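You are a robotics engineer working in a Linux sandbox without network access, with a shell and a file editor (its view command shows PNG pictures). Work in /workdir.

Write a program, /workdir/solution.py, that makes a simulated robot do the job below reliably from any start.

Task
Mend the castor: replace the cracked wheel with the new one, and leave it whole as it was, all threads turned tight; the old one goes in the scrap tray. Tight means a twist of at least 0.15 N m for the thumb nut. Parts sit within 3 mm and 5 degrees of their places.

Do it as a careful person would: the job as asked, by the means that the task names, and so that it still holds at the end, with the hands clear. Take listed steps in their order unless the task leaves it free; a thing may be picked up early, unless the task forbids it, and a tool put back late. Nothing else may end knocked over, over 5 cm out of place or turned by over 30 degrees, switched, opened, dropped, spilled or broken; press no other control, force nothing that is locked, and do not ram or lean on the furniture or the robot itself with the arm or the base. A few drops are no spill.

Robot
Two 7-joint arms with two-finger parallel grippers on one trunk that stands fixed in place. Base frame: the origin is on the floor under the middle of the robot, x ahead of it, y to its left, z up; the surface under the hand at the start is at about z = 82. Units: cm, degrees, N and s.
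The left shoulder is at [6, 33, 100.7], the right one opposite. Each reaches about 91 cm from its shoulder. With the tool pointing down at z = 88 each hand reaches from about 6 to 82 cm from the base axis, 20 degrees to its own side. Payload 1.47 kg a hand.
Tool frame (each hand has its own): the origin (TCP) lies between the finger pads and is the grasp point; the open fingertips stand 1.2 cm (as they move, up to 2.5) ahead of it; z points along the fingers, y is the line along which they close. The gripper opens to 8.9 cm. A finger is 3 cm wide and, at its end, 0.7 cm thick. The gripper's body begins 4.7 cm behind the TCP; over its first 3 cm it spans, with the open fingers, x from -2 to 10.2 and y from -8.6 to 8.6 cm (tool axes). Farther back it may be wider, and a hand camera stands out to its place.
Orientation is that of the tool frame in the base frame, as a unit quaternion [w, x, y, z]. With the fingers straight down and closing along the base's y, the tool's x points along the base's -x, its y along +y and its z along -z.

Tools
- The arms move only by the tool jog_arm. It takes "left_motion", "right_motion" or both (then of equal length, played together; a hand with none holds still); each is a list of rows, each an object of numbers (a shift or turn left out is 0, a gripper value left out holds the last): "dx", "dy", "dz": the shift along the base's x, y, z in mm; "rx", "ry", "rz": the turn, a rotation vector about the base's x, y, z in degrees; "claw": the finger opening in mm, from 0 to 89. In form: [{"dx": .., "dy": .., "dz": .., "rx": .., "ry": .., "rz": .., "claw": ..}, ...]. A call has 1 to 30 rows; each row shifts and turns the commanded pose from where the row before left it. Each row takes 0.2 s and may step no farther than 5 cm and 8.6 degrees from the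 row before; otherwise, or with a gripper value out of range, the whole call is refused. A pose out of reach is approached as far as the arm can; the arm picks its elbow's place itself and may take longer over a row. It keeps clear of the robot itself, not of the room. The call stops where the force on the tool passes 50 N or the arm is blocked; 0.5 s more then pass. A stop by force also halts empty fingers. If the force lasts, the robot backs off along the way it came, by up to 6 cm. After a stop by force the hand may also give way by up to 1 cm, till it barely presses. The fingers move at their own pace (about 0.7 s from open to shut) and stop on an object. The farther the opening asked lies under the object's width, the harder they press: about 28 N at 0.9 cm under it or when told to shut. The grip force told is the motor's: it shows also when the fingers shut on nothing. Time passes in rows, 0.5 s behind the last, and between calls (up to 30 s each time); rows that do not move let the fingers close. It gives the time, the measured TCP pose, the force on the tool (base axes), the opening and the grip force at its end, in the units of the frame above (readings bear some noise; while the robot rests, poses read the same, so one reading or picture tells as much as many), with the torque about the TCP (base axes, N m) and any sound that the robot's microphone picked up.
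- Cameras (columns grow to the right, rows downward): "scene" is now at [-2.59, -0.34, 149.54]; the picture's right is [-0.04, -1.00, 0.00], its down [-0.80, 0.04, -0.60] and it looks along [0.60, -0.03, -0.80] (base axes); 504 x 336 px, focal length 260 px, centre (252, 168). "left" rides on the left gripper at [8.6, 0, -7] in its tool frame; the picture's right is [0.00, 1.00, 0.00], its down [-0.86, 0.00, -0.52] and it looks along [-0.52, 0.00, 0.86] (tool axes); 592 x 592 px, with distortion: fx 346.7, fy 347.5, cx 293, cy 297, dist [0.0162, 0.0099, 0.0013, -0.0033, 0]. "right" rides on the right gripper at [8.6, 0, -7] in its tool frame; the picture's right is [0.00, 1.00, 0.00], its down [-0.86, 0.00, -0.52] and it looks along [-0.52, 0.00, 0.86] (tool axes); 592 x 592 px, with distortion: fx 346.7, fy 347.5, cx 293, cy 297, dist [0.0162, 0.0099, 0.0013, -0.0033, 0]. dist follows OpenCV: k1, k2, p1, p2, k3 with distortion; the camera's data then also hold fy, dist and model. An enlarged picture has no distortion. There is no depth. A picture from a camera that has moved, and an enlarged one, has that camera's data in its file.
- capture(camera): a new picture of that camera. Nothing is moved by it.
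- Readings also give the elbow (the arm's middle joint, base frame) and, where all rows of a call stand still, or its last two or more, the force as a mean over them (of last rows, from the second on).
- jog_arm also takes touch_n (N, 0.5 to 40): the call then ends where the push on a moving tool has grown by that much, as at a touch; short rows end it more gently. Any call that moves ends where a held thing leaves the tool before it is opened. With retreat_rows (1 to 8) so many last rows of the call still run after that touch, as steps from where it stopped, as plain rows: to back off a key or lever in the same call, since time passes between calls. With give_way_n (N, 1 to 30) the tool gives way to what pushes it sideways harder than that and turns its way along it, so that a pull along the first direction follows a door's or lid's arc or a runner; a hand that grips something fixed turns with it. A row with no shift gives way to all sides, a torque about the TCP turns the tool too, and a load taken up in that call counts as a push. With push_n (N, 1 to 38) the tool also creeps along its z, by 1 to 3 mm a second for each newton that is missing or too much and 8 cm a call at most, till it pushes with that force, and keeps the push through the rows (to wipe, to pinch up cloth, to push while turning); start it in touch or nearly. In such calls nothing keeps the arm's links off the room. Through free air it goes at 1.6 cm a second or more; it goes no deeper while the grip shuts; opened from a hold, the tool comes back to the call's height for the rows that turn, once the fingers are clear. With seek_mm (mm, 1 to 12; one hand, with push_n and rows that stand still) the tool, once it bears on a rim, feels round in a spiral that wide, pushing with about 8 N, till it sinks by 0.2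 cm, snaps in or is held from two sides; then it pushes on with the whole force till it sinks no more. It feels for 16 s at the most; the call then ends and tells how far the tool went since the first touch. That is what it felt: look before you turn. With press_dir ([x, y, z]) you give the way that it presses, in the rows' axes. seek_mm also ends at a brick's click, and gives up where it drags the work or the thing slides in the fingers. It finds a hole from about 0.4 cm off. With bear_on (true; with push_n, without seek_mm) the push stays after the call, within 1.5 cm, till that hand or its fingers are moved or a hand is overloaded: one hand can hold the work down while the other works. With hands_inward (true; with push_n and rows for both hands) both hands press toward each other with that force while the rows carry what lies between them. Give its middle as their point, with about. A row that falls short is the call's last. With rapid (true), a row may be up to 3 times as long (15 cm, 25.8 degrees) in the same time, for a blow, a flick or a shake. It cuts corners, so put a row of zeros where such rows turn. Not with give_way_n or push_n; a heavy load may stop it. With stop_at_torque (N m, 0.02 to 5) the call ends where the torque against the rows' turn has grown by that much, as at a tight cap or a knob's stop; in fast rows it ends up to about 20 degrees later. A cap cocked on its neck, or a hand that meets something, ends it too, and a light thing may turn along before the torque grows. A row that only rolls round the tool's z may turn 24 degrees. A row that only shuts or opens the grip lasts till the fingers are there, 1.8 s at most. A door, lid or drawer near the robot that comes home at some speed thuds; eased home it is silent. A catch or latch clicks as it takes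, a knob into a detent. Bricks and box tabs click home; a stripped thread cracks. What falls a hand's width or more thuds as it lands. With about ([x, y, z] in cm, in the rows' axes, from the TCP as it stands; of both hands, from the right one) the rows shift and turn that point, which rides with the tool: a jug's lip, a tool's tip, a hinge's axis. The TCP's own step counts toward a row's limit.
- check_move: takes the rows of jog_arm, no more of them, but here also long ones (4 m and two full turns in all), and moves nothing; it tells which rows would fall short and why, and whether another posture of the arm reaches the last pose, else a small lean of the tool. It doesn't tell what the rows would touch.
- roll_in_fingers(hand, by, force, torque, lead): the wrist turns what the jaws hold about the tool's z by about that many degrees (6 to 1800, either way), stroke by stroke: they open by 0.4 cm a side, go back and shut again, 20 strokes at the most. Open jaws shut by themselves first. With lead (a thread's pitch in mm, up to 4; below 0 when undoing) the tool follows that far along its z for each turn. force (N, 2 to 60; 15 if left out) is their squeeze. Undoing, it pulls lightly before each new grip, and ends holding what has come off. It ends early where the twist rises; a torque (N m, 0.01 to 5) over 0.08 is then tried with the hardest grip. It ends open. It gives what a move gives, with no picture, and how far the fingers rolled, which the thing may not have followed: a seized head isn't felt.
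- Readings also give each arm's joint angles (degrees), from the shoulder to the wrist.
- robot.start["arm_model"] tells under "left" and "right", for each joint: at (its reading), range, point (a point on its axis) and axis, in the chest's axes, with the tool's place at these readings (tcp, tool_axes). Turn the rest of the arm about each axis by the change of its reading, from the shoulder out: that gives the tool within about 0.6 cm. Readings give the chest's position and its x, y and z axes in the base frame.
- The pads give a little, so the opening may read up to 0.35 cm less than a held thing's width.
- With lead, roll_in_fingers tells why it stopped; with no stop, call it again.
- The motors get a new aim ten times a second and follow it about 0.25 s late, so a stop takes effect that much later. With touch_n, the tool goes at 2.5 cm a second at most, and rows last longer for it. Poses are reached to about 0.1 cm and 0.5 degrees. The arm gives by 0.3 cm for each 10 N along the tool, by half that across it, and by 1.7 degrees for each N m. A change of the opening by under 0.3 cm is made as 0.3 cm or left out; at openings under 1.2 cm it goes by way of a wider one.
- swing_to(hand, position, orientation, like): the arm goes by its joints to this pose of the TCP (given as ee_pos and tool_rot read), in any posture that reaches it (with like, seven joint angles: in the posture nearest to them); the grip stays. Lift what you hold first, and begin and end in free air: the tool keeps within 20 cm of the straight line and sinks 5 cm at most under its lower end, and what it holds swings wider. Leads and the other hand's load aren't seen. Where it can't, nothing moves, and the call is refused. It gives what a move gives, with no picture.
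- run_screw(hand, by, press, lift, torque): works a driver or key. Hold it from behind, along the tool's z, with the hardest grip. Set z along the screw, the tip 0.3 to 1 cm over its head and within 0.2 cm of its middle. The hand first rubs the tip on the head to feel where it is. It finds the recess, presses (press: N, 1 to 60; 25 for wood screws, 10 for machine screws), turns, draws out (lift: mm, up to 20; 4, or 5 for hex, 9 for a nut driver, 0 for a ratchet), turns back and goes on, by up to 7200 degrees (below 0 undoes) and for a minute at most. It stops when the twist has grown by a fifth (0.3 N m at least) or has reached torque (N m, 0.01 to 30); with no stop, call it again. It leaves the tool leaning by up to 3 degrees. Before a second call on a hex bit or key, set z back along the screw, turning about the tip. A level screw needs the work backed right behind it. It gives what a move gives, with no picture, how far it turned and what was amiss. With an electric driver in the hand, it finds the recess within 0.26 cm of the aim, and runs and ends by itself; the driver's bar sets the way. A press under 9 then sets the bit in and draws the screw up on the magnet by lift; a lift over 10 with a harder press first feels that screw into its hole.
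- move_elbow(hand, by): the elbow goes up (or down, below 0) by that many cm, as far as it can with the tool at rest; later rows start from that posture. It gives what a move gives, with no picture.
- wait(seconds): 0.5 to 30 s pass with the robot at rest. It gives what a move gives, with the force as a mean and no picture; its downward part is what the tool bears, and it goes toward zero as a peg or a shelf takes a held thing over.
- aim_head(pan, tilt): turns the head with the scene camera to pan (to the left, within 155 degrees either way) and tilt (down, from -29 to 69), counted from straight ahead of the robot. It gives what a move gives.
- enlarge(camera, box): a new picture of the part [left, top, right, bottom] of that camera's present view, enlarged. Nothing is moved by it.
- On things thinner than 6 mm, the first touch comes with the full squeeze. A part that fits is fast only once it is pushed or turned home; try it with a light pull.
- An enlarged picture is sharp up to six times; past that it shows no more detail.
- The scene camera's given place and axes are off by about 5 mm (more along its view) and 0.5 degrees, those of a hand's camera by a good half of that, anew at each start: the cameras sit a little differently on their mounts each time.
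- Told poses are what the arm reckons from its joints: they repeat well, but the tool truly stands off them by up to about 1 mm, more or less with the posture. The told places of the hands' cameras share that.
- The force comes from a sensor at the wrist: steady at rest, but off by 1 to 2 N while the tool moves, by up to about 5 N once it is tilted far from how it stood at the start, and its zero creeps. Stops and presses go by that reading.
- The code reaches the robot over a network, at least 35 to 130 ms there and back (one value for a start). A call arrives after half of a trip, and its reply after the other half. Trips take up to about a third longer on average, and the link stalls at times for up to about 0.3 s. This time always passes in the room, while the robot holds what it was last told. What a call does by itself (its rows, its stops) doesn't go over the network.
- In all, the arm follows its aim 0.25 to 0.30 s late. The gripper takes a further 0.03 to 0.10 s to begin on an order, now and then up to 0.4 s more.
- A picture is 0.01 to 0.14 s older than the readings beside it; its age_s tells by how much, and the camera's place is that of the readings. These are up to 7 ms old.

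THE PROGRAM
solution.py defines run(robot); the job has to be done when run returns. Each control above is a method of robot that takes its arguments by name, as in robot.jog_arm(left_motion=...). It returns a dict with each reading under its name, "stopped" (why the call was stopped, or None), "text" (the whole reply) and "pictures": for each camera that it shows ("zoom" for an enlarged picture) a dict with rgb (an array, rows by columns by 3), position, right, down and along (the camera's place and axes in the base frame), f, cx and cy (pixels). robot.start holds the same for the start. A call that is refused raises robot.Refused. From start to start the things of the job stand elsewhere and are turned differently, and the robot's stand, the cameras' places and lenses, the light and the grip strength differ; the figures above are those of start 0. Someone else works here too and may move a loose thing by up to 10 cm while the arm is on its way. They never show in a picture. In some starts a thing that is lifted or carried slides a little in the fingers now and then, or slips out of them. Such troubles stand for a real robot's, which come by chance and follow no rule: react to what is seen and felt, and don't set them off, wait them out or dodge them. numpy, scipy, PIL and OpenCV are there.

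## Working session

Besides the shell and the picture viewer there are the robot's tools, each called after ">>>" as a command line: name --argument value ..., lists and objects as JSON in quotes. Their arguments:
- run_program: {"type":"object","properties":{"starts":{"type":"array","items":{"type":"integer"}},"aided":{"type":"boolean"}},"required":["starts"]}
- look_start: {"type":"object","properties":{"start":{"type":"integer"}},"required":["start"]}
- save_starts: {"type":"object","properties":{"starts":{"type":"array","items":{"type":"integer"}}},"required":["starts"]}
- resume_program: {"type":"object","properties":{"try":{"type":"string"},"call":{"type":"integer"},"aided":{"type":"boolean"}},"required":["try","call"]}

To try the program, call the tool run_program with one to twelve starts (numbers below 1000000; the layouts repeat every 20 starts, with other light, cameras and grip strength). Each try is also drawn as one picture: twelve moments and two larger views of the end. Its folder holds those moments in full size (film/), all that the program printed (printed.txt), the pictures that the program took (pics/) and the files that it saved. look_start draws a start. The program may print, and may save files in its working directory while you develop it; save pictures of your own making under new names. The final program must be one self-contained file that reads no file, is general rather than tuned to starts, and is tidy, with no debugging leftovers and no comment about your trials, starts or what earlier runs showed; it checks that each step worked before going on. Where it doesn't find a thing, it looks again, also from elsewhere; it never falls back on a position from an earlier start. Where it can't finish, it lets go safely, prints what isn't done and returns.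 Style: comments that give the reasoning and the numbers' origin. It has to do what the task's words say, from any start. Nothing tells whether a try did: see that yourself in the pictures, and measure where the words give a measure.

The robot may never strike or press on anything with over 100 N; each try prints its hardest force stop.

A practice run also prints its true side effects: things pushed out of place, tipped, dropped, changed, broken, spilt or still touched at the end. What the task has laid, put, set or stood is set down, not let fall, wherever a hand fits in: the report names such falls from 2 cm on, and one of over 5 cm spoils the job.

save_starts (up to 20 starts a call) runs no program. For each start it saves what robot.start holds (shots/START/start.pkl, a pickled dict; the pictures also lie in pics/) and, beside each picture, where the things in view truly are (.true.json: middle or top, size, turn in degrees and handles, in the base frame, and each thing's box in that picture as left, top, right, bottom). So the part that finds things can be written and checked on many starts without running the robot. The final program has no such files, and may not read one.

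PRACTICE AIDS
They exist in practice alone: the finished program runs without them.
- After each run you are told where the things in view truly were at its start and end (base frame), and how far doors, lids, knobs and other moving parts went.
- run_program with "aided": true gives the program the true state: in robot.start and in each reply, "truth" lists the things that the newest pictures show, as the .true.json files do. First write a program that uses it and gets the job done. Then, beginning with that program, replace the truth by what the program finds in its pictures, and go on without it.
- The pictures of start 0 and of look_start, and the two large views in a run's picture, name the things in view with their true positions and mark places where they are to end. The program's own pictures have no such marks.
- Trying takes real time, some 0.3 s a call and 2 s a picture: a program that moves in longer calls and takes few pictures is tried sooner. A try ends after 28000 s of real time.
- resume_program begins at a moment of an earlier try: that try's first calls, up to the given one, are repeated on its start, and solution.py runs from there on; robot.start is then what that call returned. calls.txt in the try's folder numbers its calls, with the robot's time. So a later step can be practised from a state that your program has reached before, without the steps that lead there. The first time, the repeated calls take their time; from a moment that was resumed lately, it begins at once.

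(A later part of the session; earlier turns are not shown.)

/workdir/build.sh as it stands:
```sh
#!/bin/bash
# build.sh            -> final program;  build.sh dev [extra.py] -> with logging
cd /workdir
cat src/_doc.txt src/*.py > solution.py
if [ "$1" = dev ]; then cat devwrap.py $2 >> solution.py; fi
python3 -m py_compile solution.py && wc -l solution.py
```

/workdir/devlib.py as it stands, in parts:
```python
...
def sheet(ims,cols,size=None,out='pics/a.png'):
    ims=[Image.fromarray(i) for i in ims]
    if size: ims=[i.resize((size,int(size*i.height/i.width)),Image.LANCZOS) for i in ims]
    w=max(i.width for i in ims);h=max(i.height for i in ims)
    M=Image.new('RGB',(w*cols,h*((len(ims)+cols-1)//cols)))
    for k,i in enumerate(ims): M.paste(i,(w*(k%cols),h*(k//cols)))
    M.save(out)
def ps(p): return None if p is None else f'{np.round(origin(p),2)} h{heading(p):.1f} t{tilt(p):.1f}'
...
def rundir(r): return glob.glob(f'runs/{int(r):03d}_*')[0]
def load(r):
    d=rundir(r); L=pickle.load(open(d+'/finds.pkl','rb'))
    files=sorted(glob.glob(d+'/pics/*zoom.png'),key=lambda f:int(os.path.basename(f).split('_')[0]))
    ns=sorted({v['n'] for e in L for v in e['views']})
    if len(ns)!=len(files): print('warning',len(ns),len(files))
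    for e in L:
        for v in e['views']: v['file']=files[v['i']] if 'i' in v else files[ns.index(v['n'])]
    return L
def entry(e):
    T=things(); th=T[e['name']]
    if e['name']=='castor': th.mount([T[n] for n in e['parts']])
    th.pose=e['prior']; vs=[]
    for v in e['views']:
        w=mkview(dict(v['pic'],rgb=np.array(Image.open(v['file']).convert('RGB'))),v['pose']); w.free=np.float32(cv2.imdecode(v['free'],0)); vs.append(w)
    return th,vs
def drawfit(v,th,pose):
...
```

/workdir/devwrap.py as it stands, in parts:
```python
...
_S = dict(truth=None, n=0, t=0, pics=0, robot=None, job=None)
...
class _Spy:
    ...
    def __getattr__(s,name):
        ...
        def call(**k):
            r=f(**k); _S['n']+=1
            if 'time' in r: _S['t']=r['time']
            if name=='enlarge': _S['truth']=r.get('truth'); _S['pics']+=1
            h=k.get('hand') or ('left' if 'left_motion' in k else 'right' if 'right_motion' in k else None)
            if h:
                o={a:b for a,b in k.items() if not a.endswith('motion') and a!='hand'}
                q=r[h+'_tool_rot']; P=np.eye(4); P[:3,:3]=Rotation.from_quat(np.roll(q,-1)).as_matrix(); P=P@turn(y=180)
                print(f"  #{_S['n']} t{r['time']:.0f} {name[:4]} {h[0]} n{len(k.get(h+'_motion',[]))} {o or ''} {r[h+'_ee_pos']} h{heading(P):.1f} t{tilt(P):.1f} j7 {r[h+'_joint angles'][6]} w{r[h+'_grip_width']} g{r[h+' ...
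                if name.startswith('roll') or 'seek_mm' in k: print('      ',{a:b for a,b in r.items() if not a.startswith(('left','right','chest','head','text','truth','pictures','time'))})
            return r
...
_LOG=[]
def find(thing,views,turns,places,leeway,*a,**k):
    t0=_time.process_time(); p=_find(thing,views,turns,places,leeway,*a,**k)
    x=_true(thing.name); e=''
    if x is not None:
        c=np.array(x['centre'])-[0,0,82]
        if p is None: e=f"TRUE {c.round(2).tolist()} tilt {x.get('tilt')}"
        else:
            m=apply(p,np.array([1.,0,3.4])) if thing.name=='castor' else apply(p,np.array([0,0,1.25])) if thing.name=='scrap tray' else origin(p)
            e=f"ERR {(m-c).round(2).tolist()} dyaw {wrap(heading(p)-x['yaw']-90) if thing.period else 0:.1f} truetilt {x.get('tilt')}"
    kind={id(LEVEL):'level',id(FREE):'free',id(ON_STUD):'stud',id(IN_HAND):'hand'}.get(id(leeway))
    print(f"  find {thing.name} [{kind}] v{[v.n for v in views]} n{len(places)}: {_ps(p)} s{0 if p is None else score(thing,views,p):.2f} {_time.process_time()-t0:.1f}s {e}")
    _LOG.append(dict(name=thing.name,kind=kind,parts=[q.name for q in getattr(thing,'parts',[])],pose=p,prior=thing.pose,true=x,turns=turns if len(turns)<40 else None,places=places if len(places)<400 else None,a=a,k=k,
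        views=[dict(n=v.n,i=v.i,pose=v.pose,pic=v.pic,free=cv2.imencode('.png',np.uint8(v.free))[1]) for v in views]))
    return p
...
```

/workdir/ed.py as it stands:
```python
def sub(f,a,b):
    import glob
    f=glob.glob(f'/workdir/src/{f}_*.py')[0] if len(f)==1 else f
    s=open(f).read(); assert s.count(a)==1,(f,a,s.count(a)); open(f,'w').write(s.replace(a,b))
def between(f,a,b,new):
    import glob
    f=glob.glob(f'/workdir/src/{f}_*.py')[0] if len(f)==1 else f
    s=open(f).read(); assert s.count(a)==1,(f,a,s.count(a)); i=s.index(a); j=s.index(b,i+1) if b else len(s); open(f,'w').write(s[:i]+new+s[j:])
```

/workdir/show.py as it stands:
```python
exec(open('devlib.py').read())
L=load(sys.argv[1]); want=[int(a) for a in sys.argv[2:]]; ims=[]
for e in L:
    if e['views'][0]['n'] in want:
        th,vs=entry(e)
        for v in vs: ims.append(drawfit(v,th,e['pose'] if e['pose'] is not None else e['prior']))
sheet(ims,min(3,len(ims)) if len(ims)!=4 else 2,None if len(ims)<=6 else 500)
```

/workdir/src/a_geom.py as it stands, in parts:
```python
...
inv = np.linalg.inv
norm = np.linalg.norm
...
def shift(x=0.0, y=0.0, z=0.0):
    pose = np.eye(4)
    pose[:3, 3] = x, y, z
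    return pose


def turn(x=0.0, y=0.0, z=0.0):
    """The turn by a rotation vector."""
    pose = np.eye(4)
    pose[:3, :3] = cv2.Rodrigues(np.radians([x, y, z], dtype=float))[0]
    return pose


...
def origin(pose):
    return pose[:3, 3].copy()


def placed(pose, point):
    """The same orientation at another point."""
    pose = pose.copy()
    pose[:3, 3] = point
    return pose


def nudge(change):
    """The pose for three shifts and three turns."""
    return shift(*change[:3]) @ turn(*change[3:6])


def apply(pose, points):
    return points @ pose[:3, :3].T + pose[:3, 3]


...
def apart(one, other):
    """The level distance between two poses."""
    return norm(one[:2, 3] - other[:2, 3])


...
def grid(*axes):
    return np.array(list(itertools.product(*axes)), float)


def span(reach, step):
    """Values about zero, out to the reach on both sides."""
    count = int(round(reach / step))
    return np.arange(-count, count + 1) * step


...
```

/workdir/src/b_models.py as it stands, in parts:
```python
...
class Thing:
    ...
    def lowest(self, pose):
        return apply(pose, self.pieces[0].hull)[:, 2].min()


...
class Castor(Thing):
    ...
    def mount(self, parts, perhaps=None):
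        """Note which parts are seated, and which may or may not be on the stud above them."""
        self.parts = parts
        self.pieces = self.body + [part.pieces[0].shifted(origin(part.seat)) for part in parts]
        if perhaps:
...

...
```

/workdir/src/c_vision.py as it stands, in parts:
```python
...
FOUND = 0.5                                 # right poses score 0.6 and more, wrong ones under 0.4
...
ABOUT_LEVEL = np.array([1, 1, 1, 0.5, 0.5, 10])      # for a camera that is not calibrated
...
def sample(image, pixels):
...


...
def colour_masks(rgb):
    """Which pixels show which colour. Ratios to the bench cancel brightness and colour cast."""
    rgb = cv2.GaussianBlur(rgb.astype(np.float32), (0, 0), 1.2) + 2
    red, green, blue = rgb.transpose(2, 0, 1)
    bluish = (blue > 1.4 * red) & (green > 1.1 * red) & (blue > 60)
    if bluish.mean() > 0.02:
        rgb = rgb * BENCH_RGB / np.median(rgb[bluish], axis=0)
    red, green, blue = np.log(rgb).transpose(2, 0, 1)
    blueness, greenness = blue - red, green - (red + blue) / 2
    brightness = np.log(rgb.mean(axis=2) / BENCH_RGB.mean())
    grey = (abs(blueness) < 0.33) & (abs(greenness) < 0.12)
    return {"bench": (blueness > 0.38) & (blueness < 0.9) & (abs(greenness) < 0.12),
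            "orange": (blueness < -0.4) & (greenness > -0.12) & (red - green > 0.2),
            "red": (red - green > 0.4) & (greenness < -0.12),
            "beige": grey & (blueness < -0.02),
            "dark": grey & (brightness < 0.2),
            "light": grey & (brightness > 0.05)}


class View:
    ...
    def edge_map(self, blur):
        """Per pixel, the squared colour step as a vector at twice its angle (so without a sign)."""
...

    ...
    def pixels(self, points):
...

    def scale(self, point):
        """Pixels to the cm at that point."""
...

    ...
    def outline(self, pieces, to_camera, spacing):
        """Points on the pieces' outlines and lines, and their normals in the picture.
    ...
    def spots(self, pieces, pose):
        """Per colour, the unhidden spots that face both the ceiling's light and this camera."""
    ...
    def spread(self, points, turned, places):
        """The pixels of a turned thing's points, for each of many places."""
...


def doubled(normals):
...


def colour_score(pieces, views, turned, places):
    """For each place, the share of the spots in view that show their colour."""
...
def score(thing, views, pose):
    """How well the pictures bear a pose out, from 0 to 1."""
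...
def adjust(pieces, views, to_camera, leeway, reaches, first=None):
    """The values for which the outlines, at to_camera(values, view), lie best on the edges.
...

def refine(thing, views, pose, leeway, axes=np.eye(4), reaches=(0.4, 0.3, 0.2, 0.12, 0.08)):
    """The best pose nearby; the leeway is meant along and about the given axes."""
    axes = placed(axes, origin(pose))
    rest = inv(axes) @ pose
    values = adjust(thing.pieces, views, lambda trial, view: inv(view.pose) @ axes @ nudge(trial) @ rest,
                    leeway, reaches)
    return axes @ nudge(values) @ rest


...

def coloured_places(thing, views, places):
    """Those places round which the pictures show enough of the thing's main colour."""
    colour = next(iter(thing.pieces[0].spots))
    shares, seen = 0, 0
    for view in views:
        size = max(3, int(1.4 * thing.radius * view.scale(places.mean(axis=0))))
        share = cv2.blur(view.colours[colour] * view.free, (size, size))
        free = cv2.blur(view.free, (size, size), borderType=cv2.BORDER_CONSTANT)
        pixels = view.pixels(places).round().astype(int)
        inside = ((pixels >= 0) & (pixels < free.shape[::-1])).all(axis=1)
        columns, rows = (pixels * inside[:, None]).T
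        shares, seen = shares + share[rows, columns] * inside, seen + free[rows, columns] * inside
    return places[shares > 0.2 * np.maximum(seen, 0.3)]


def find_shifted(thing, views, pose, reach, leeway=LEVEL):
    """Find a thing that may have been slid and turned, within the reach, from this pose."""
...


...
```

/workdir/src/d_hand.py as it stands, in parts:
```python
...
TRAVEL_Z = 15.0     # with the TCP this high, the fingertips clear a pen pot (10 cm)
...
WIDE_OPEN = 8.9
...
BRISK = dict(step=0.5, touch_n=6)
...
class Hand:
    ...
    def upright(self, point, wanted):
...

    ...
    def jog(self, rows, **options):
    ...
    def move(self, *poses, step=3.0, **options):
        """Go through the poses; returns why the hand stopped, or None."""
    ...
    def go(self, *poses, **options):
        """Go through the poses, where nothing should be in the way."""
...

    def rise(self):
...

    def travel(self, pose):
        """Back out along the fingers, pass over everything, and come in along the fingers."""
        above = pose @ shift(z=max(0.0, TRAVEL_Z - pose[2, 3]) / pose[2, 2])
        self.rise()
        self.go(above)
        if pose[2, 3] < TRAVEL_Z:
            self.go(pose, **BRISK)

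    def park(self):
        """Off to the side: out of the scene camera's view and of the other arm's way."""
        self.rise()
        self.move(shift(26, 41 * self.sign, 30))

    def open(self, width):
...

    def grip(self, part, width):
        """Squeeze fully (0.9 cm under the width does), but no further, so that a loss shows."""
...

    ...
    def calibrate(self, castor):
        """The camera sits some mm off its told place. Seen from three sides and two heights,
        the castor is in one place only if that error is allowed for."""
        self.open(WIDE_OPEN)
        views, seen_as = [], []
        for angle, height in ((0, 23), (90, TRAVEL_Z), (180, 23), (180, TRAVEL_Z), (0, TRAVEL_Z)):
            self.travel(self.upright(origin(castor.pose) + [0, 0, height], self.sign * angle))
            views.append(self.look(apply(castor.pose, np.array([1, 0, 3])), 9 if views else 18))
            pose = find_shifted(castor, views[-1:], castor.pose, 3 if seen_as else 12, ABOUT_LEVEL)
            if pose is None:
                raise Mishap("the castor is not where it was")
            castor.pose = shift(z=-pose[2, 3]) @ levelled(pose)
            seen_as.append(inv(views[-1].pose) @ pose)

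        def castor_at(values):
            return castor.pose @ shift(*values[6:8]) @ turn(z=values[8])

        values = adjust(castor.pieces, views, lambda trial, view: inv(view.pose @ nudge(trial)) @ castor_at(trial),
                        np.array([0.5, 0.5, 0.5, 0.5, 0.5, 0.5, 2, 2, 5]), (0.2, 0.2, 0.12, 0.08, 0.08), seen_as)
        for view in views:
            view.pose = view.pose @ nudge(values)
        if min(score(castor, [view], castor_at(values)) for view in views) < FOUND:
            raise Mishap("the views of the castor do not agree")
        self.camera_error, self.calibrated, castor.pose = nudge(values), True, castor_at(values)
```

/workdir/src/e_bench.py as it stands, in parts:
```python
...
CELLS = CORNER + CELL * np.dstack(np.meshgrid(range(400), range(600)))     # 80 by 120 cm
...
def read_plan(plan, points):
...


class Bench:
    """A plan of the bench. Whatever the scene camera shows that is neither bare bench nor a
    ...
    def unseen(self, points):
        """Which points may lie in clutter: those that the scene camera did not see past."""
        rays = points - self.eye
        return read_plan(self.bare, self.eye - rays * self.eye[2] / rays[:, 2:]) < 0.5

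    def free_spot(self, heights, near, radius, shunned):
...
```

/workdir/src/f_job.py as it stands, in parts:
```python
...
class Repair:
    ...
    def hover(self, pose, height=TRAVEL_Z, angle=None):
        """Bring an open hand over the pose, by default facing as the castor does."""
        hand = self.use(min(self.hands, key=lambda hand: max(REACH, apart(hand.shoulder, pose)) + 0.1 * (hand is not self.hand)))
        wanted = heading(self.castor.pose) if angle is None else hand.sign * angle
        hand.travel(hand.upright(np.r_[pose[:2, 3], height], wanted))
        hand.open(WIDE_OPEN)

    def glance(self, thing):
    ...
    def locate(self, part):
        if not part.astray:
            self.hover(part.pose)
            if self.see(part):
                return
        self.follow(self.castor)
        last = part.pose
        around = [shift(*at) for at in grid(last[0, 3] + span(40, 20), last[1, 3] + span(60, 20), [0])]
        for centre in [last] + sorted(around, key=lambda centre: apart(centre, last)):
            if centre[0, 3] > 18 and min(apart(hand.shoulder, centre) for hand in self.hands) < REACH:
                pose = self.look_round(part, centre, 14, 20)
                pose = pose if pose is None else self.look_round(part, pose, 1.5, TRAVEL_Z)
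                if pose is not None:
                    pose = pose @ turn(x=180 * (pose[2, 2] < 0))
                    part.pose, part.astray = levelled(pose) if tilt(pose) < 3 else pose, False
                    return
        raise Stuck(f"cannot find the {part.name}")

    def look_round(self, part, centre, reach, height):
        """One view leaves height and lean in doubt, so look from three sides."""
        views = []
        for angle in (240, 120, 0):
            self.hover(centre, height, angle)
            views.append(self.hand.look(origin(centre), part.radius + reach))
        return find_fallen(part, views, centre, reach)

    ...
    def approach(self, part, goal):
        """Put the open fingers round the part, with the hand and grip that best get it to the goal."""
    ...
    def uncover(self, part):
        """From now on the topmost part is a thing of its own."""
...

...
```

```bash
cd /workdir && awk '/Done: take the thumb/,0' runs/015_start0/printed.txt | head -90 | cut -c1-200; python3 show.py 15 46 50 52 | head
```

```text
Done: take the thumb nut off.
> locate ['cover plate']
  #138 t658 jog_ r n4  [49.65, 2.04, 96.99] h1.3 t0.4 j7 -130.8 w8.88 g0.1 F[-0.3, 0.2, 0.5]  
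  find castor [level] v[139] n25: [47.85, 1.93, 0.0] h0.8 t0.0 s0.80 0.3s ERR [0.05, 0.05, 0.0] dyaw -0.2 truetilt 0
  find cover plate [stud] v[139] n20: [49.59, 1.95, 5.32] h0.3 t0.2 s0.85 0.0s ERR [-0.01, 0.05, 0.02] dyaw 0.3 truetilt 0
> pick ['cover plate']
> approach ['cover plate']
  #140 t659 jog_ r n1  [49.63, 1.98, 96.93] h1.1 t0.3 j7 -130.7 w6.67 g0.0 F[-0.4, 0.0, 0.2]  
  #141 t660 jog_ r n1  [49.57, 2.06, 97.06] h0.1 t0.4 j7 -129.4 w6.67 g0.1 F[-0.2, -0.3, 0.1]  
  #142 t662 jog_ r n8 {'touch_n': 6} [49.55, 1.89, 93.17] h0.1 t0.3 j7 -128.7 w6.67 g0.0 F[-0.2, -0.1, 0.2]  
  find castor [level] v[143] n25: [47.86, 1.94, 0.0] h0.8 t0.0 s0.82 0.3s ERR [0.06, 0.06, 0.0] dyaw -0.2 truetilt 0
  find cover plate [stud] v[143] n20: [49.61, 1.96, 5.35] h0.4 t0.3 s0.83 0.1s ERR [0.01, 0.06, 0.05] dyaw 0.4 truetilt 0
  #144 t666 jog_ r n16 {'touch_n': 4} [49.61, 1.97, 89.37] h0.6 t0.4 j7 -127.2 w6.67 g0.0 F[-0.2, -0.1, 0.4]  
  GRIP 0.5 [49.59, 1.95, 7.32] h0.3 t0.1 6.7 True
> grip ['cover plate']
  #145 t668 jog_ r n1  [49.6, 1.97, 89.36] h0.6 t0.4 j7 -127.2 w5.0 g28.0 F[-0.4, -0.1, 0.2]  
  held [-0.02  0.   -2.04]
  #146 t669 jog_ r n6 {'touch_n': 6} [49.61, 1.95, 92.0] h0.6 t0.4 j7 -128.3 w5.0 g27.8 F[-0.3, -0.1, -0.1]  
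> carry []
  #147 t671 jog_ r n20  [47.81, 0.54, 97.02] h0.8 t0.5 j7 -132.0 w3.55 g0.0 F[-0.4, 0.2, 0.4] stopped in row 5 (right hand): the held thing left the tool; the commanded pose is now the measured one 
Trying again: the cover plate is not between the fingers.
> let_go []
> locate ['cover plate']
  #148 t672 jog_ r n1  [47.83, 1.89, 96.99] h0.7 t0.1 j7 -130.0 w3.55 g0.0 F[-0.7, 0.0, 0.5]  
  #149 t673 jog_ r n1  [47.84, 1.9, 96.99] h0.7 t0.3 j7 -130.2 w8.85 g0.1 F[-0.2, -0.2, 0.2]  
  find castor [level] v[150] n25: [47.88, 1.97, 0.0] h0.9 t0.0 s0.59 0.3s ERR [0.08, 0.09, 0.0] dyaw -0.1 truetilt 0
> look_round ['cover plate']
  #151 t680 jog_ r n30  [47.84, 0.71, 101.51] h142.2 t0.3 j7 79.6 w8.85 g0.1 F[-0.3, 0.1, -0.1]  
  #152 t681 jog_ r n3  [47.86, 0.55, 101.95] h120.0 t0.4 j7 101.2 w8.85 g0.1 F[-0.5, -0.2, 0.2]  
  #154 t685 jog_ r n17  [47.87, 0.57, 101.97] h-119.9 t0.1 j7 -16.9 w8.85 g0.1 F[-0.2, 0.1, 0.2]  
  #156 t689 jog_ r n16  [47.84, 0.57, 101.97] h0.2 t0.3 j7 -133.7 w8.85 g0.1 F[-0.4, -0.2, 0.5]  
  find cover plate [free] v[153, 155, 157] n14138: [51.2, -0.97, 5.56] h23.8 t9.1 s0.90 22.0s ERR [0.1, 0.03, -0.14] dyaw -0.2 truetilt 10
> look_round ['cover plate']
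  #158 t717 jog_ r n30  [50.85, -0.86, 97.39] h141.6 t0.2 j7 77.5 w8.85 g0.1 F[-0.5, -0.2, 0.1]  
  #159 t718 jog_ r n3  [51.14, -1.04, 97.0] h119.6 t0.1 j7 98.5 w8.85 g0.0 F[-0.5, -0.3, 0.1]  
  #161 t723 jog_ r n17  [51.14, -1.07, 96.98] h-119.7 t0.3 j7 -19.6 w8.85 g0.0 F[-0.3, -0.4, 0.4]  
  #163 t726 jog_ r n16  [51.1, -0.88, 96.93] h-0.0 t0.4 j7 -133.7 w8.85 g0.0 F[-0.4, -0.3, 0.4]  
  find cover plate [free] v[160, 162, 164] n882: [51.19, -0.99, 5.67] h23.9 t9.6 s0.98 4.5s ERR [0.09, 0.01, -0.03] dyaw -0.1 truetilt 10
> pick ['cover plate']
> approach ['cover plate']
  #165 t732 jog_ r n1  [51.1, -0.89, 96.94] h-0.2 t0.4 j7 -133.6 w8.85 g0.0 F[-0.4, -0.2, 0.2]  
  #166 t735 jog_ r n10  [51.26, -4.81, 96.94] h-64.8 t21.8 j7 -99.7 w8.85 g0.1 F[-0.6, -0.2, 0.1]  
  #167 t737 jog_ r n9 {'touch_n': 6} [51.1, -3.05, 92.92] h-64.8 t21.8 j7 -97.5 w8.85 g0.1 F[-0.5, 0.0, 0.3]  
  find cover plate [level] v[168] n49: [51.22, -1.0, 5.67] h23.8 t9.6 s0.99 0.1s ERR [0.12, 0.0, -0.03] dyaw -0.2 truetilt 10
  #169 t741 jog_ r n17 {'touch_n': 4} [51.23, -1.71, 89.11] h-64.7 t22.2 j7 -95.9 w8.85 g0.2 F[-0.6, 0.0, 0.3]  
  GRIP 3.25 [51.19, -1.59, 7.16] h-64.7 t21.9 8.6 False
> grip ['cover plate']
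  #170 t743 jog_ r n1  [51.24, -1.71, 89.12] h-64.7 t22.2 j7 -95.9 w6.92 g27.7 F[-0.5, 0.0, 0.4]  
  held [-0.1   0.   -1.62]
> carry []
  #171 t747 jog_ r n21  [36.63, 10.27, 85.91] h-88.9 t0.2 j7 -24.0 w6.92 g28.2 F[-0.2, -0.2, -0.2]  
> set_down []
  #172 t748 jog_ r n1 {'touch_n': 4} [36.53, 10.32, 85.89] h-88.9 t0.4 j7 -24.5 w6.92 g27.5 F[-0.4, -0.1, -0.1]  
  #173 t752 jog_ r n22 {'touch_n': 3} [36.59, 10.37, 84.73] h-89.2 t0.2 j7 -23.3 w6.92 g28.0 F[-0.5, -0.2, 0.5] stopped in row 15 (right hand): the force on the tool changed by as much as was asked; t
  #174 t753 jog_ r n1  [36.59, 10.37, 84.74] h-89.2 t0.2 j7 -23.3 w8.47 g0.0 F[-0.5, -0.3, 0.1]  
> locate ['cover plate']
  #175 t755 jog_ r n9  [36.59, 10.32, 96.98] h-89.2 t0.2 j7 -28.9 w8.47 g0.0 F[-0.7, -0.3, 0.0]  
  #176 t758 jog_ r n13  [47.86, 2.01, 96.96] h0.9 t0.4 j7 -130.6 w8.47 g0.2 F[-0.5, -0.1, 0.1]  
  #177 t760 jog_ r n1  [47.87, 2.0, 96.95] h0.8 t0.4 j7 -130.6 w8.88 g0.1 F[-0.6, -0.2, 0.0]  
  find castor [level] v[178] n25: [47.87, 1.97, 0.0] h0.8 t0.0 s0.82 0.3s ERR [0.07, 0.08, 0.0] dyaw -0.2 truetilt 0
> look_round ['cover plate']
  #179 t766 jog_ r n30  [37.66, 9.77, 101.5] h141.7 t0.3 j7 95.4 w8.88 g0.1 F[-0.4, -0.2, 0.0]  
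  #180 t768 jog_ r n3  [36.67, 10.57, 101.89] h120.3 t0.2 j7 118.1 w8.88 g0.0 F[-0.4, -0.2, 0.1]  
  #182 t772 jog_ r n16  [36.47, 10.44, 102.11] h-120.2 t0.3 j7 0.0 w8.88 g0.1 F[-0.4, -0.2, 0.2]  
  #184 t776 jog_ r n17  [36.67, 10.42, 101.95] h0.2 t0.2 j7 -116.8 w8.88 g0.1 F[-0.4, -0.3, -0.1]  
  find cover plate [free] v[181, 183, 185] n31119: [36.56, 10.57, 0.23] h0.6 t0.7 s1.00 53.3s ERR [0.06, 0.07, -0.17] dyaw -0.4 truetilt 0
> look_round ['cover plate']
  #186 t812 jog_ r n30  [36.66, 10.39, 97.39] h141.4 t0.3 j7 97.3 w8.88 g0.0 F[-0.6, -0.3, 0.4]  
  #187 t813 jog_ r n3  [36.72, 10.43, 96.96] h119.6 t0.3 j7 118.7 w8.88 g0.1 F[-0.7, -0.2, 0.4]  
  #189 t818 jog_ r n17  [36.46, 10.57, 96.99] h-120.0 t0.2 j7 0.9 w8.88 g0.0 F[-0.4, -0.1, 0.5]  
  #191 t821 jog_ r n16  [36.63, 10.59, 97.01] h-0.0 t0.2 j7 -114.1 w8.88 g0.2 F[-0.4, -0.2, 0.4]  
  find cover plate [free] v[188, 190, 192] n882: [36.55, 10.56, 0.32] h0.6 t0.3 s1.00 2.4s ERR [0.05, 0.06, -0.08] dyaw -0.4 truetilt 0
Done: take the cover plate off.
  #193 t826 jog_ r n5  [47.67, 20.3, 96.89] h0.8 t0.5 j7 -118.1 w8.88 g0.2 F[-0.5, -0.4, 0.4]  
  find scrap tray [level] v[194] n25: [48.03, 20.08, -0.0] h0.2 t0.0 s1.00 0.1s ERR [0.03, 0.08, 0.05] dyaw 0.2 truetilt 0
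> locate ['cracked wheel']
  #195 t828 jog_ r n7  [47.92, 1.93, 96.97] h0.7 t0.1 j7 -129.6 w8.88 g0.0 F[-0.4, -0.6, 0.5]  
  find castor [level] v[196] n25: [47.86, 1.97, 0.0] h0.8 t0.0 s0.84 0.2s ERR [0.05, 0.08, 0.0] dyaw -0.2 truetilt 0
  find cracked wheel [stud] v[196] n42: None s0.00 0.0s TRUE [47.8, 1.9, 3.8] tilt 0
  #197 t829 jog_ r n1  [47.83, 2.03, 96.96] h1.3 t0.1 j7 -130.0 w8.88 g0.1 F[-0.3, -0.5, 0.4]  
  find castor [level] v[198] n25: [47.89, 1.96, 0.0] h0.8 t0.0 s0.84 0.2s ERR [0.09, 0.07, 0.0] dyaw -0.2 truetilt 0
> look_round ['cracked wheel']
  #199 t836 jog_ r n30  [47.83, 2.02, 101.51] h141.5 t0.1 j7 81.9 w8.88 g0.1 F[-0.7, -0.5, 0.5]  
  #200 t837 jog_ r n3  [47.82, 2.0, 101.96] h119.7 t0.2 j7 103.2 w8.88 g0.0 F[-0.4, -0.3, 0.5]  
  #202 t841 jog_ r n17  [47.83, 2.0, 101.91] h-119.8 t0.3 j7 -14.4 w8.88 g0.0 F[-0.3, -0.6, 0.5]  
  #204 t845 jog_ r n16  [47.82, 2.04, 101.97] h0.2 t0.2 j7 -130.0 w8.88 g0.2 F[-0.5, -0.4, 0.4]  
  find cracked wheel [free] v[201, 203, 205] n0: None s0.00 0.0s TRUE [47.8, 1.9, 3.8] tilt 0
> look_round ['cracked wheel']
  #206 t852 jog_ r n30  [47.86, 1.98, 101.93] h141.5 t0.3 j7 82.3 w8.88 g0.0 F[-0.6, -0.5, 0.5]  
  #207 t853 jog_ r n3  [47.87, 1.97, 102.0] h119.6 t0.3 j7 103.7 w8.88 g0.1 F[-0.4, -0.5, 0.4]  
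warning 534 556
```

View /workdir/pics/a.png

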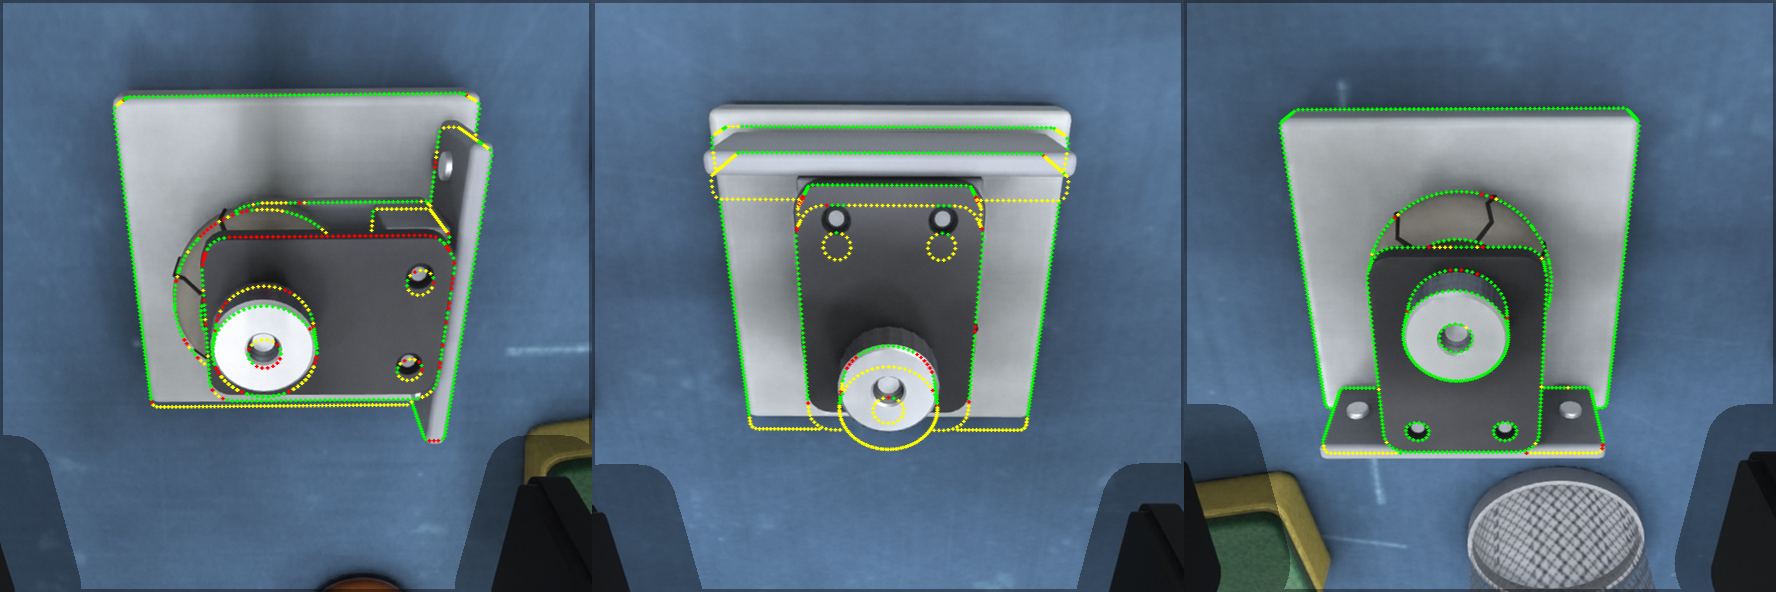

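```bash
cd /workdir && cat > t3.py <<'E'
exec(open('devlib.py').read())
L=load(15); ims=[]
for e in L:
    if e['views'][0]['n'] in (196,) and e['name']!='castor':
        th,vs=entry(e); v=vs[0]
        for col,sp in v.spots(th.pieces,th.pose):
            px=v.pixels(apply(th.pose,sp)).round().astype(int)
            print(col,[tuple(v.rgb[y,x].tolist()) for x,y in px])
        print(np.median(v.rgb[v.colours['bench']>0],axis=0),v.colours['bench'].mean())
        ims+=[v.rgb,np.uint8(255*np.dstack([v.colours[c] for c in('beige','light','dark')]))]
ims.append(np.array(Image.open(rundir(15)+'/plan.png')))
for e in L:
    if e['views'][0]['n'] in (160,):
        th,vs=entry(e); ims+=[drawfit(v,th,e['pose']) for v in vs]
sheet(ims,3)
E
python3 t3.py
```

```text
warning 534 556
beige [(118, 113, 106), (123, 119, 111), (108, 105, 97), (104, 101, 94), (107, 105, 98), (114, 112, 106), (130, 127, 120), (133, 130, 122), (130, 127, 120), (135, 129, 122), (133, 128, 121), (137, 131, 122), (136, 132, 124), (128, 123, 115)]
light [(173, 178, 180), (166, 170, 173), (173, 177, 182), (162, 167, 171), (173, 178, 185), (185, 190, 197), (182, 186, 192), (181, 186, 191)]
[ 71.  94. 122.] 0.57366234
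```

View /workdir/pics/a.png

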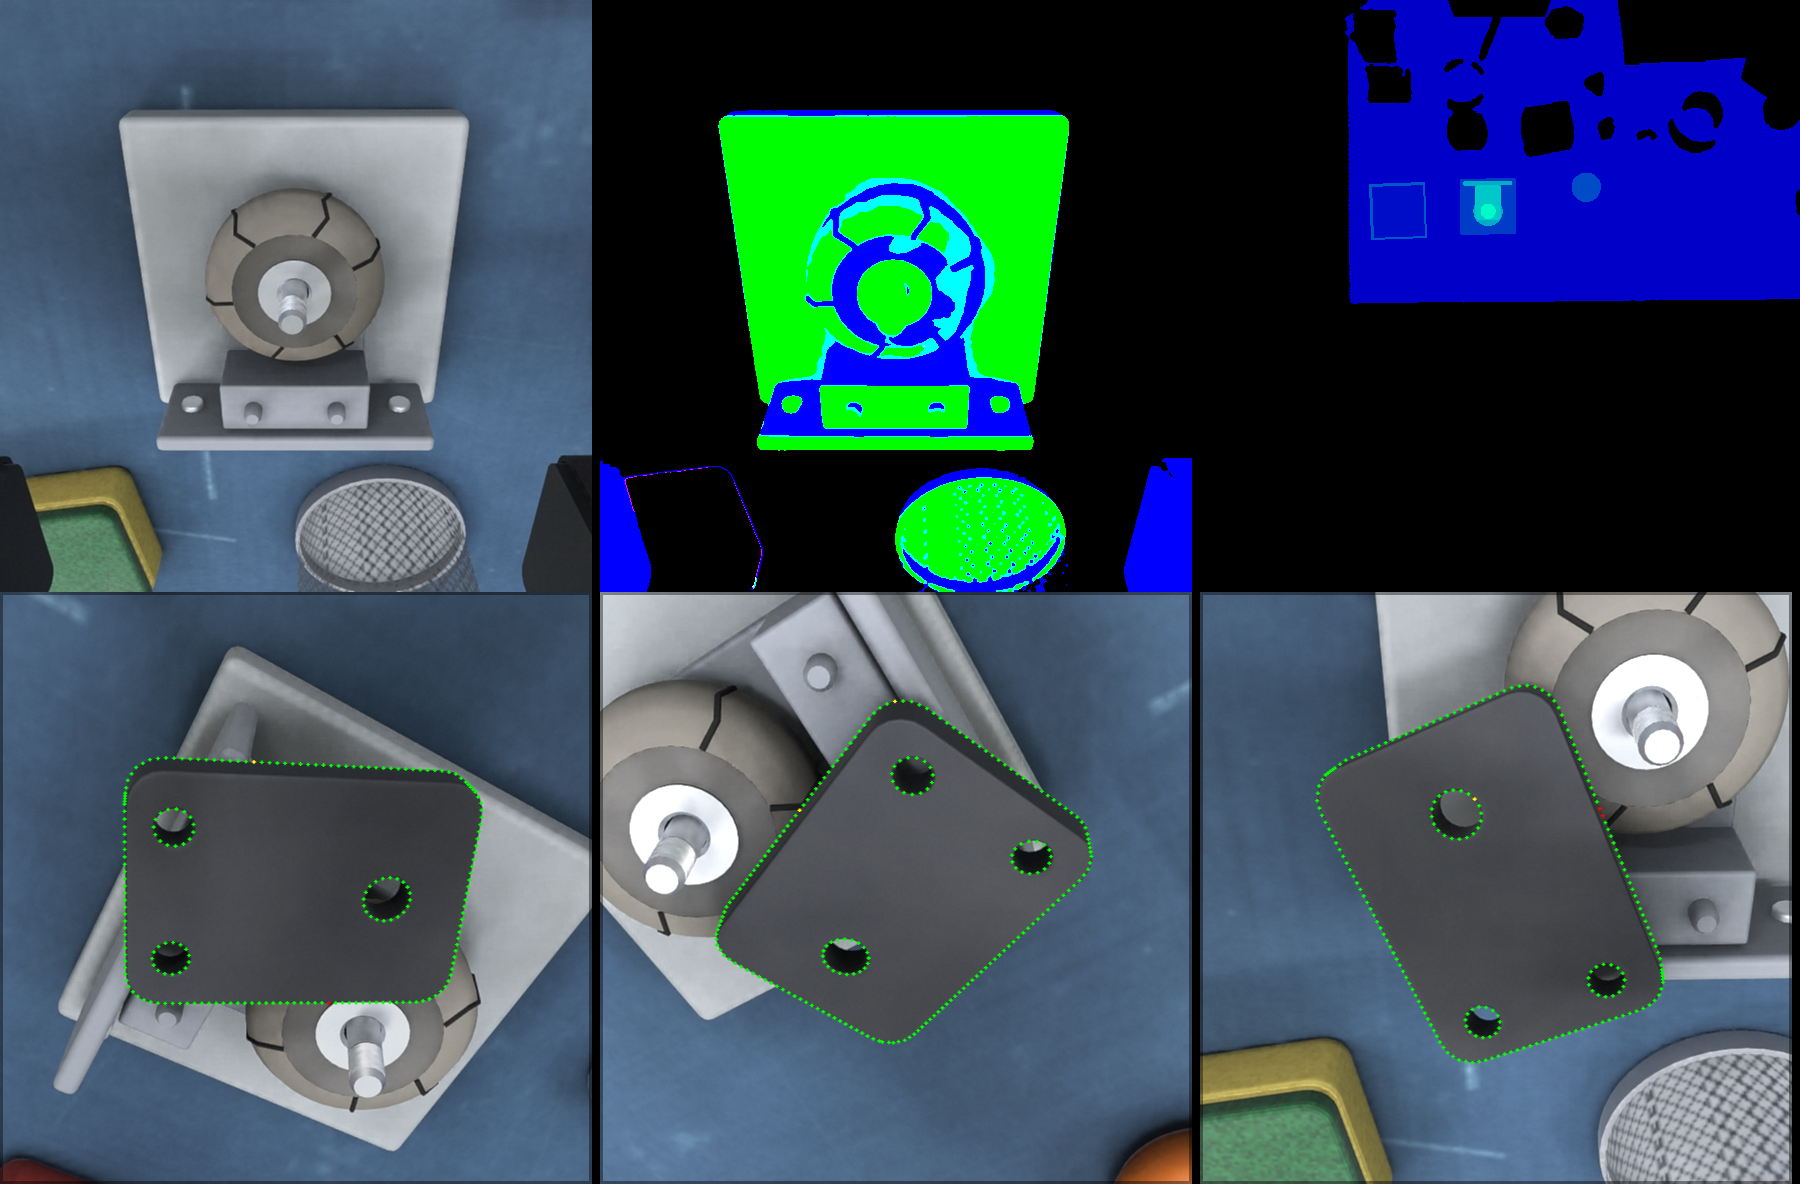

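```bash
cd /workdir && python3 - <<'E'
from ed import *
sub('c','''            "beige": grey & (blueness < -0.02),
''','''            "grey": grey,
''')
sub('f','"beige"','"grey"')
between('c','def find(thing','def coloured_places','''def edge_fitter(thing, views, blur, point):
    """A quick measure of how well the turned thing's outline runs along edges, for many places."""
    maps = [view.edge_map(max(1.0, blur * view.scale(point))) for view in views]
    maps = [edges * (view.free / (norm(edges, axis=2) + 30))[..., None] for view, edges in zip(views, maps)]

    def fit(turned, places):
        total = 0
        for view, edges in zip(views, maps):
            to_camera = inv(view.pose) @ placed(turned, places.mean(axis=0))
            points, normals = view.outline(thing.pieces, to_camera, min(0.8, thing.radius / 7))
            total += (sample(edges, view.spread(points, turned, places)) * doubled(normals)).mean(axis=(1, 2))
        return total
    return fit


def find(thing, views, turns, places, leeway, axes=np.eye(4), blur=0.15):
    """Try every turn at every place, refine the likeliest, and return the best pose, or None."""
    if not len(places):
        return None
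    middle = places.mean(axis=0)
    rough_fit, sharp_fit = (edge_fitter(thing, views, size, middle) for size in (blur, 0.06))

    # The outline depends on the line of sight, so it is made anew for each square of 9 cm.
    squares = np.round((places[:, :2] - middle[:2]) / 9) @ [1, 1000]
    guesses = []
    for here, turned in itertools.product([places[squares == square] for square in np.unique(squares)], turns):
        here = here[here[:, 2] + thing.lowest(placed(turned, 0)) > -0.4]
        colour = colour_score(thing.pieces, views, turned, here) if len(here) else np.zeros(0)
        here, colour = here[colour > 0.5], colour[colour > 0.5]
        if len(here):
            fit = rough_fit(turned, here) * colour
            guesses.append((fit.max(), placed(turned, here[fit.argmax()])))

    # Parallel edges make false fits some mm beside the true one, hence a second, sharp search.
    nearby = grid(*[span(0.9 * (room >= 1), 0.15) for room in leeway[:3]]) @ axes[:3, :3].T
    tried, best, best_score = [], None, FOUND
    for _, guess in sorted(guesses, key=lambda guess: -guess[0]):
        if len(tried) == 8 or best_score > 0.9:
            break
        if not any(apart(guess, other) < 1 and norm(guess[:3, :3] - other[:3, :3]) < 0.6 for other in tried):
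            tried.append(guess)
            first = refine(thing, views, guess, leeway, axes, (0.4, 0.3, 0.2))
            second = shift(*nearby[sharp_fit(first, origin(first) + nearby).argmax()]) @ first
            for pose in (first, second)[:1 + (norm(first - second) > 0)]:
                pose = refine(thing, views, pose, leeway, axes, (0.15, 0.12, 0.08))
                rating = score(thing, views, pose)
                if rating > best_score:
                    best, best_score = pose, rating
    return best


''')
sub('c','axes=np.eye(4), reaches=(0.4, 0.3, 0.2, 0.12, 0.08)):','axes, reaches):')
sub('e','''        """Which points may lie in clutter: those that the scene camera did not see past."""
        rays = points - self.eye
        return read_plan(self.bare, self.eye - rays * self.eye[2] / rays[:, 2:]) < 0.5
''','''        """Which points may lie in clutter: those over it that the scene camera did not see past."""
        rays = points - self.eye
        behind = self.eye - rays * self.eye[2] / rays[:, 2:]
        return np.maximum(read_plan(self.bare, points), read_plan(self.bare, behind)) < 0.5
''')
sub('d','''        self.go(above)
        if pose[2, 3] < TRAVEL_Z:
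            self.go(pose, **BRISK)
''','''        self.go(above)
        self.go(pose, **BRISK)

    def hover(self, point, wanted):
        """Go to a lookout, or as near to it as the arm gets."""
        self.rise()
        self.move(self.upright(point, wanted))
        self.open(WIDE_OPEN)
''')
sub('d','''        self.open(WIDE_OPEN)
        views, seen_as''','''        views, seen_as''')
sub('d','self.travel(self.upright(origin(castor.pose) + [0, 0, height], self.sign * angle))','self.hover(origin(castor.pose) + [0, 0, height], self.sign * angle)')
sub('f','''        hand.travel(hand.upright(np.r_[pose[:2, 3], height], wanted))
        hand.open(WIDE_OPEN)
''','''        hand.hover(np.r_[pose[:2, 3], height], wanted)
''')
sub('f','14, 20)','14, 20, (0, 120, 240))')
sub('f','1.5, TRAVEL_Z)','1.5, TRAVEL_Z, (240, 120, 0))')
sub('f','reach, height):','reach, height, angles):')
sub('f','for angle in (240, 120, 0):','for angle in angles:')
sub('/workdir/devwrap.py',"            r=f(**k); _S['n']+=1\n","            if _S['pics']>150: raise RuntimeError('DEV CAP')\n            r=f(**k); _S['n']+=1\n")
sub('/workdir/devlib.py',"'beige'","'grey'")
E
cat > t4.py <<'E'
exec(open('devlib.py').read())
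L=load(15); ims=[]; V=[]; S=[]
for e in L:
    if e['kind'] is None:
        th,vs=entry(e); t0=time.time(); p=find_shifted(th,vs,e['prior'],3,ABOUT_LEVEL)
        print(e['views'][0]['n'],ps(p),p is not None and round(score(th,vs,p),2),round(time.time()-t0,2)); ims.append(drawfit(vs[0],th,p)); V+=vs; S.append(inv(vs[0].pose)@p)
V=V[-5:];S=S[-5:]
at=lambda x: shift(48+x[6],2+x[7])@turn(z=x[8])
x=adjust(th.pieces,V,lambda x,v: inv(v.pose@nudge(x))@at(x),np.array([.5]*6+[2,2,5]),(0.2,0.2,0.12,0.08,0.08),S); print(x.round(3))
for v in V: v.pose=v.pose@nudge(x)
print([round(score(th,[v],at(x)),2) for v in V])
sheet([drawfit(v,th,at(x)) for v in V],3)
E
python3 t4.py
cat > x_common.py <<'E'
def _quick(robot, mounted, cal=None):
    """Job state for a resumed experiment on start 0."""
    job=Repair(robot); h=job.hand; h.bench_z=81.98; h.calibrated=True
    h.camera_error=nudge(cal or [0.36,0.14,0.42,0.1,-0.2,0.03])
    job.castor.pose=shift(48,2); job.tray.pose=shift(48,20); job.new.pose=shift(52.7,-17.7,1.1)
    job.castor.mount(job.castor.parts[:mounted])
    job.bench=Bench.__new__(Bench); job.bench.eye=np.array([-2,0,67.]); job.bench.bare=np.float32((CELLS[...,0]>30)&(CELLS[...,0]<58)&(CELLS[...,1]<28))
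    return job
E
cat x_common.py - > x.py <<'E'
def _run(robot):
    job=_quick(robot,3); job.uncover(job.nut); h=job.hand
    job.locate(job.nut); g=job.approach(job.nut,job.castor.pose)
    h.grip(job.nut,2.8)
    for i in range(8):
        h.jog([{'dz':1},{},{}])
E
./build.sh dev x.py
```

```text
warning 534 556
16 [47.82  1.83  0.32] h0.2 t0.6 0.88 0.57
18 [47.78  2.37  0.4 ] h0.1 t0.2 0.88 0.63
20 [48.4   2.37  0.36] h0.2 t0.2 0.78 0.6
22 [47.65  2.33  0.11] h-0.2 t4.6 0.56 0.61
30 [47.9   1.8   0.27] h0.2 t1.1 0.88 0.55
32 [47.79  2.37  0.34] h0.1 t0.2 0.87 0.61
34 [48.38  2.36  0.28] h0.2 t0.2 0.77 0.6
36 [47.61  2.35  0.08] h0.1 t4.7 0.55 0.61
44 [47.89  1.8   0.31] h0.3 t1.2 0.88 0.54
46 [47.81  2.36  0.37] h0.1 t0.2 0.86 0.63
48 [48.34  2.36  0.34] h0.2 t0.2 0.79 0.59
50 [48.38  2.36  0.32] h0.2 t0.2 0.75 0.57
52 [47.83  1.78  0.33] h0.1 t0.3 0.91 0.24
235 [47.88  2.41  0.47] h0.6 t0.3 0.79 0.33
237 [47.48  1.67  0.52] h0.5 t0.1 0.84 0.36
239 [48.21  1.44  0.48] h0.6 t0.4 0.77 0.36
241 [48.16  1.46  0.46] h0.5 t0.2 0.73 0.36
243 [47.74  2.37  0.52] h0.5 t0.1 0.71 0.37
[-0.438 -0.071  0.543 -0.038 -0.055 -0.112 -0.034 -0.084  0.623]
[np.float64(0.63), np.float64(0.84), np.float64(0.75), np.float64(0.73), np.float64(0.71)]
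1336 solution.py
```

>>> resume_program --try "015_start0" --call 83 --aided true

```text
start 0: the program ran to its end; ended at 364 s after 0 calls; force stops 0; side effects: none; picture: runs/016_start0/film.png
truly, at the start (base frame, cm): wheel middle [52.7, -17.7, 83.1], turned -7.0 degrees; black cover plate middle [49.7, 2.0, 87.3], turned -90.0 degrees; thumb nut middle [48.0, 2.0, 88.5], turned -90.0 degrees; cracked wheel middle [48.0, 2.0, 85.8], turned -90.0 degrees; scrap top [48.0, 20.0, 82.4], turned -90.0 degrees; scrap tray middle [48.0, 20.0, 83.2], turned -90.0 degrees; castor housing middle [49.0, 2.0, 85.4], turned -90.0 degrees; pen pot middle [63.0, 6.0, 86.9], turned 90.0 degrees; sponge middle [63.0, -10.0, 83.6]; silver binder clip arm middle [63.9, -22.3, 83.4], turned to -0.0 degrees (shut 0.0, open 30.0); black binder clip arm middle [62.1, -29.7, 83.4], turned to -0.0 degrees (shut 0.0, open 30.0); silver binder clip middle [64.0, -23.1, 82.7], turned -170.0 degrees; black binder clip middle [61.3, -30.0, 82.7], turned 110.0 degrees; sharpener crank middle [73.0, 27.6, 93.2], turned to 0.0 degrees (shut 0.0, open 360.0)
truly, at the end (base frame, cm): wheel middle [52.7, -17.7, 83.1], turned -7.0 degrees; black cover plate middle [49.7, 2.0, 87.3], turned -90.0 degrees; thumb nut middle [47.9, 2.0, 89.2], turned -47.0 degrees; cracked wheel middle [47.9, 2.0, 85.8], turned -90.0 degrees; scrap top [48.0, 20.0, 82.4], turned -90.0 degrees; castor housing middle [48.9, 2.0, 85.4], turned -90.0 degrees; pen pot middle [63.0, 6.0, 86.9], turned 90.0 degrees; scrap tray middle [48.0, 20.0, 83.2], turned -90.0 degrees; sponge middle [63.0, -10.0, 83.6]; silver binder clip arm middle [63.9, -22.3, 83.4], turned to -0.0 degrees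 (shut 0.0, open 30.0); silver binder clip middle [64.0, -23.1, 82.7], turned -170.0 degrees; sharpener crank middle [73.0, 27.6, 93.2], turned to 0.0 degrees (shut 0.0, open 360.0); white marking chalk middle [72.8, -20.1, 82.3], turned 115.0 degrees; black binder clip arm middle [62.1, -29.7, 83.4], turned to -0.0 degrees (shut 0.0, open 30.0); black binder clip middle [61.3, -30.0, 82.7], turned 110.0 degrees; red pencil middle [86.0, 0.0, 82.4], turned 158.0 degrees
truly, parts that move: silver binder clip arm turns from 0 (shut) to 30 (open) degrees: -0 at the start, -0 to -0 on the way, -0 at the end; black binder clip arm turns from 0 (shut) to 30 (open) degrees: -0 at the start, -0 to -0 on the way, -0 at the end; sharpener crank turns from 0 (shut) to 360 (open) degrees: 0 at the start, 0 to 0 on the way, 0 at the end
Traceback (most recent call last):
  File "solution.py", line 1319, in run
    try: _run(_Spy(robot))
         ~~~~^^^^^^^^^^^^^
  File "solution.py", line 1332, in _run
    job=_quick(robot,3); job.uncover(job.nut); h=job.hand
  File "solution.py", line 1325, in _quick
    job=Repair(robot); h=job.hand; h.bench_z=81.98; h.calibrated=True
  File "solution.py", line 873, in __init__
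    self.hands = [Hand(robot, "right"), Hand(robot, "left")]
                  ~~~~^^^^^^^^^^^^^^^^
  File "solution.py", line 607, in __init__
    self.lens = robot.start["pictures"][side]
                ~~~~~~~~~~~~~~~~~~~~~~~^^^^^^
KeyError: 'right'

END robot time 0 calls 0 pics 0 cpu 0
```

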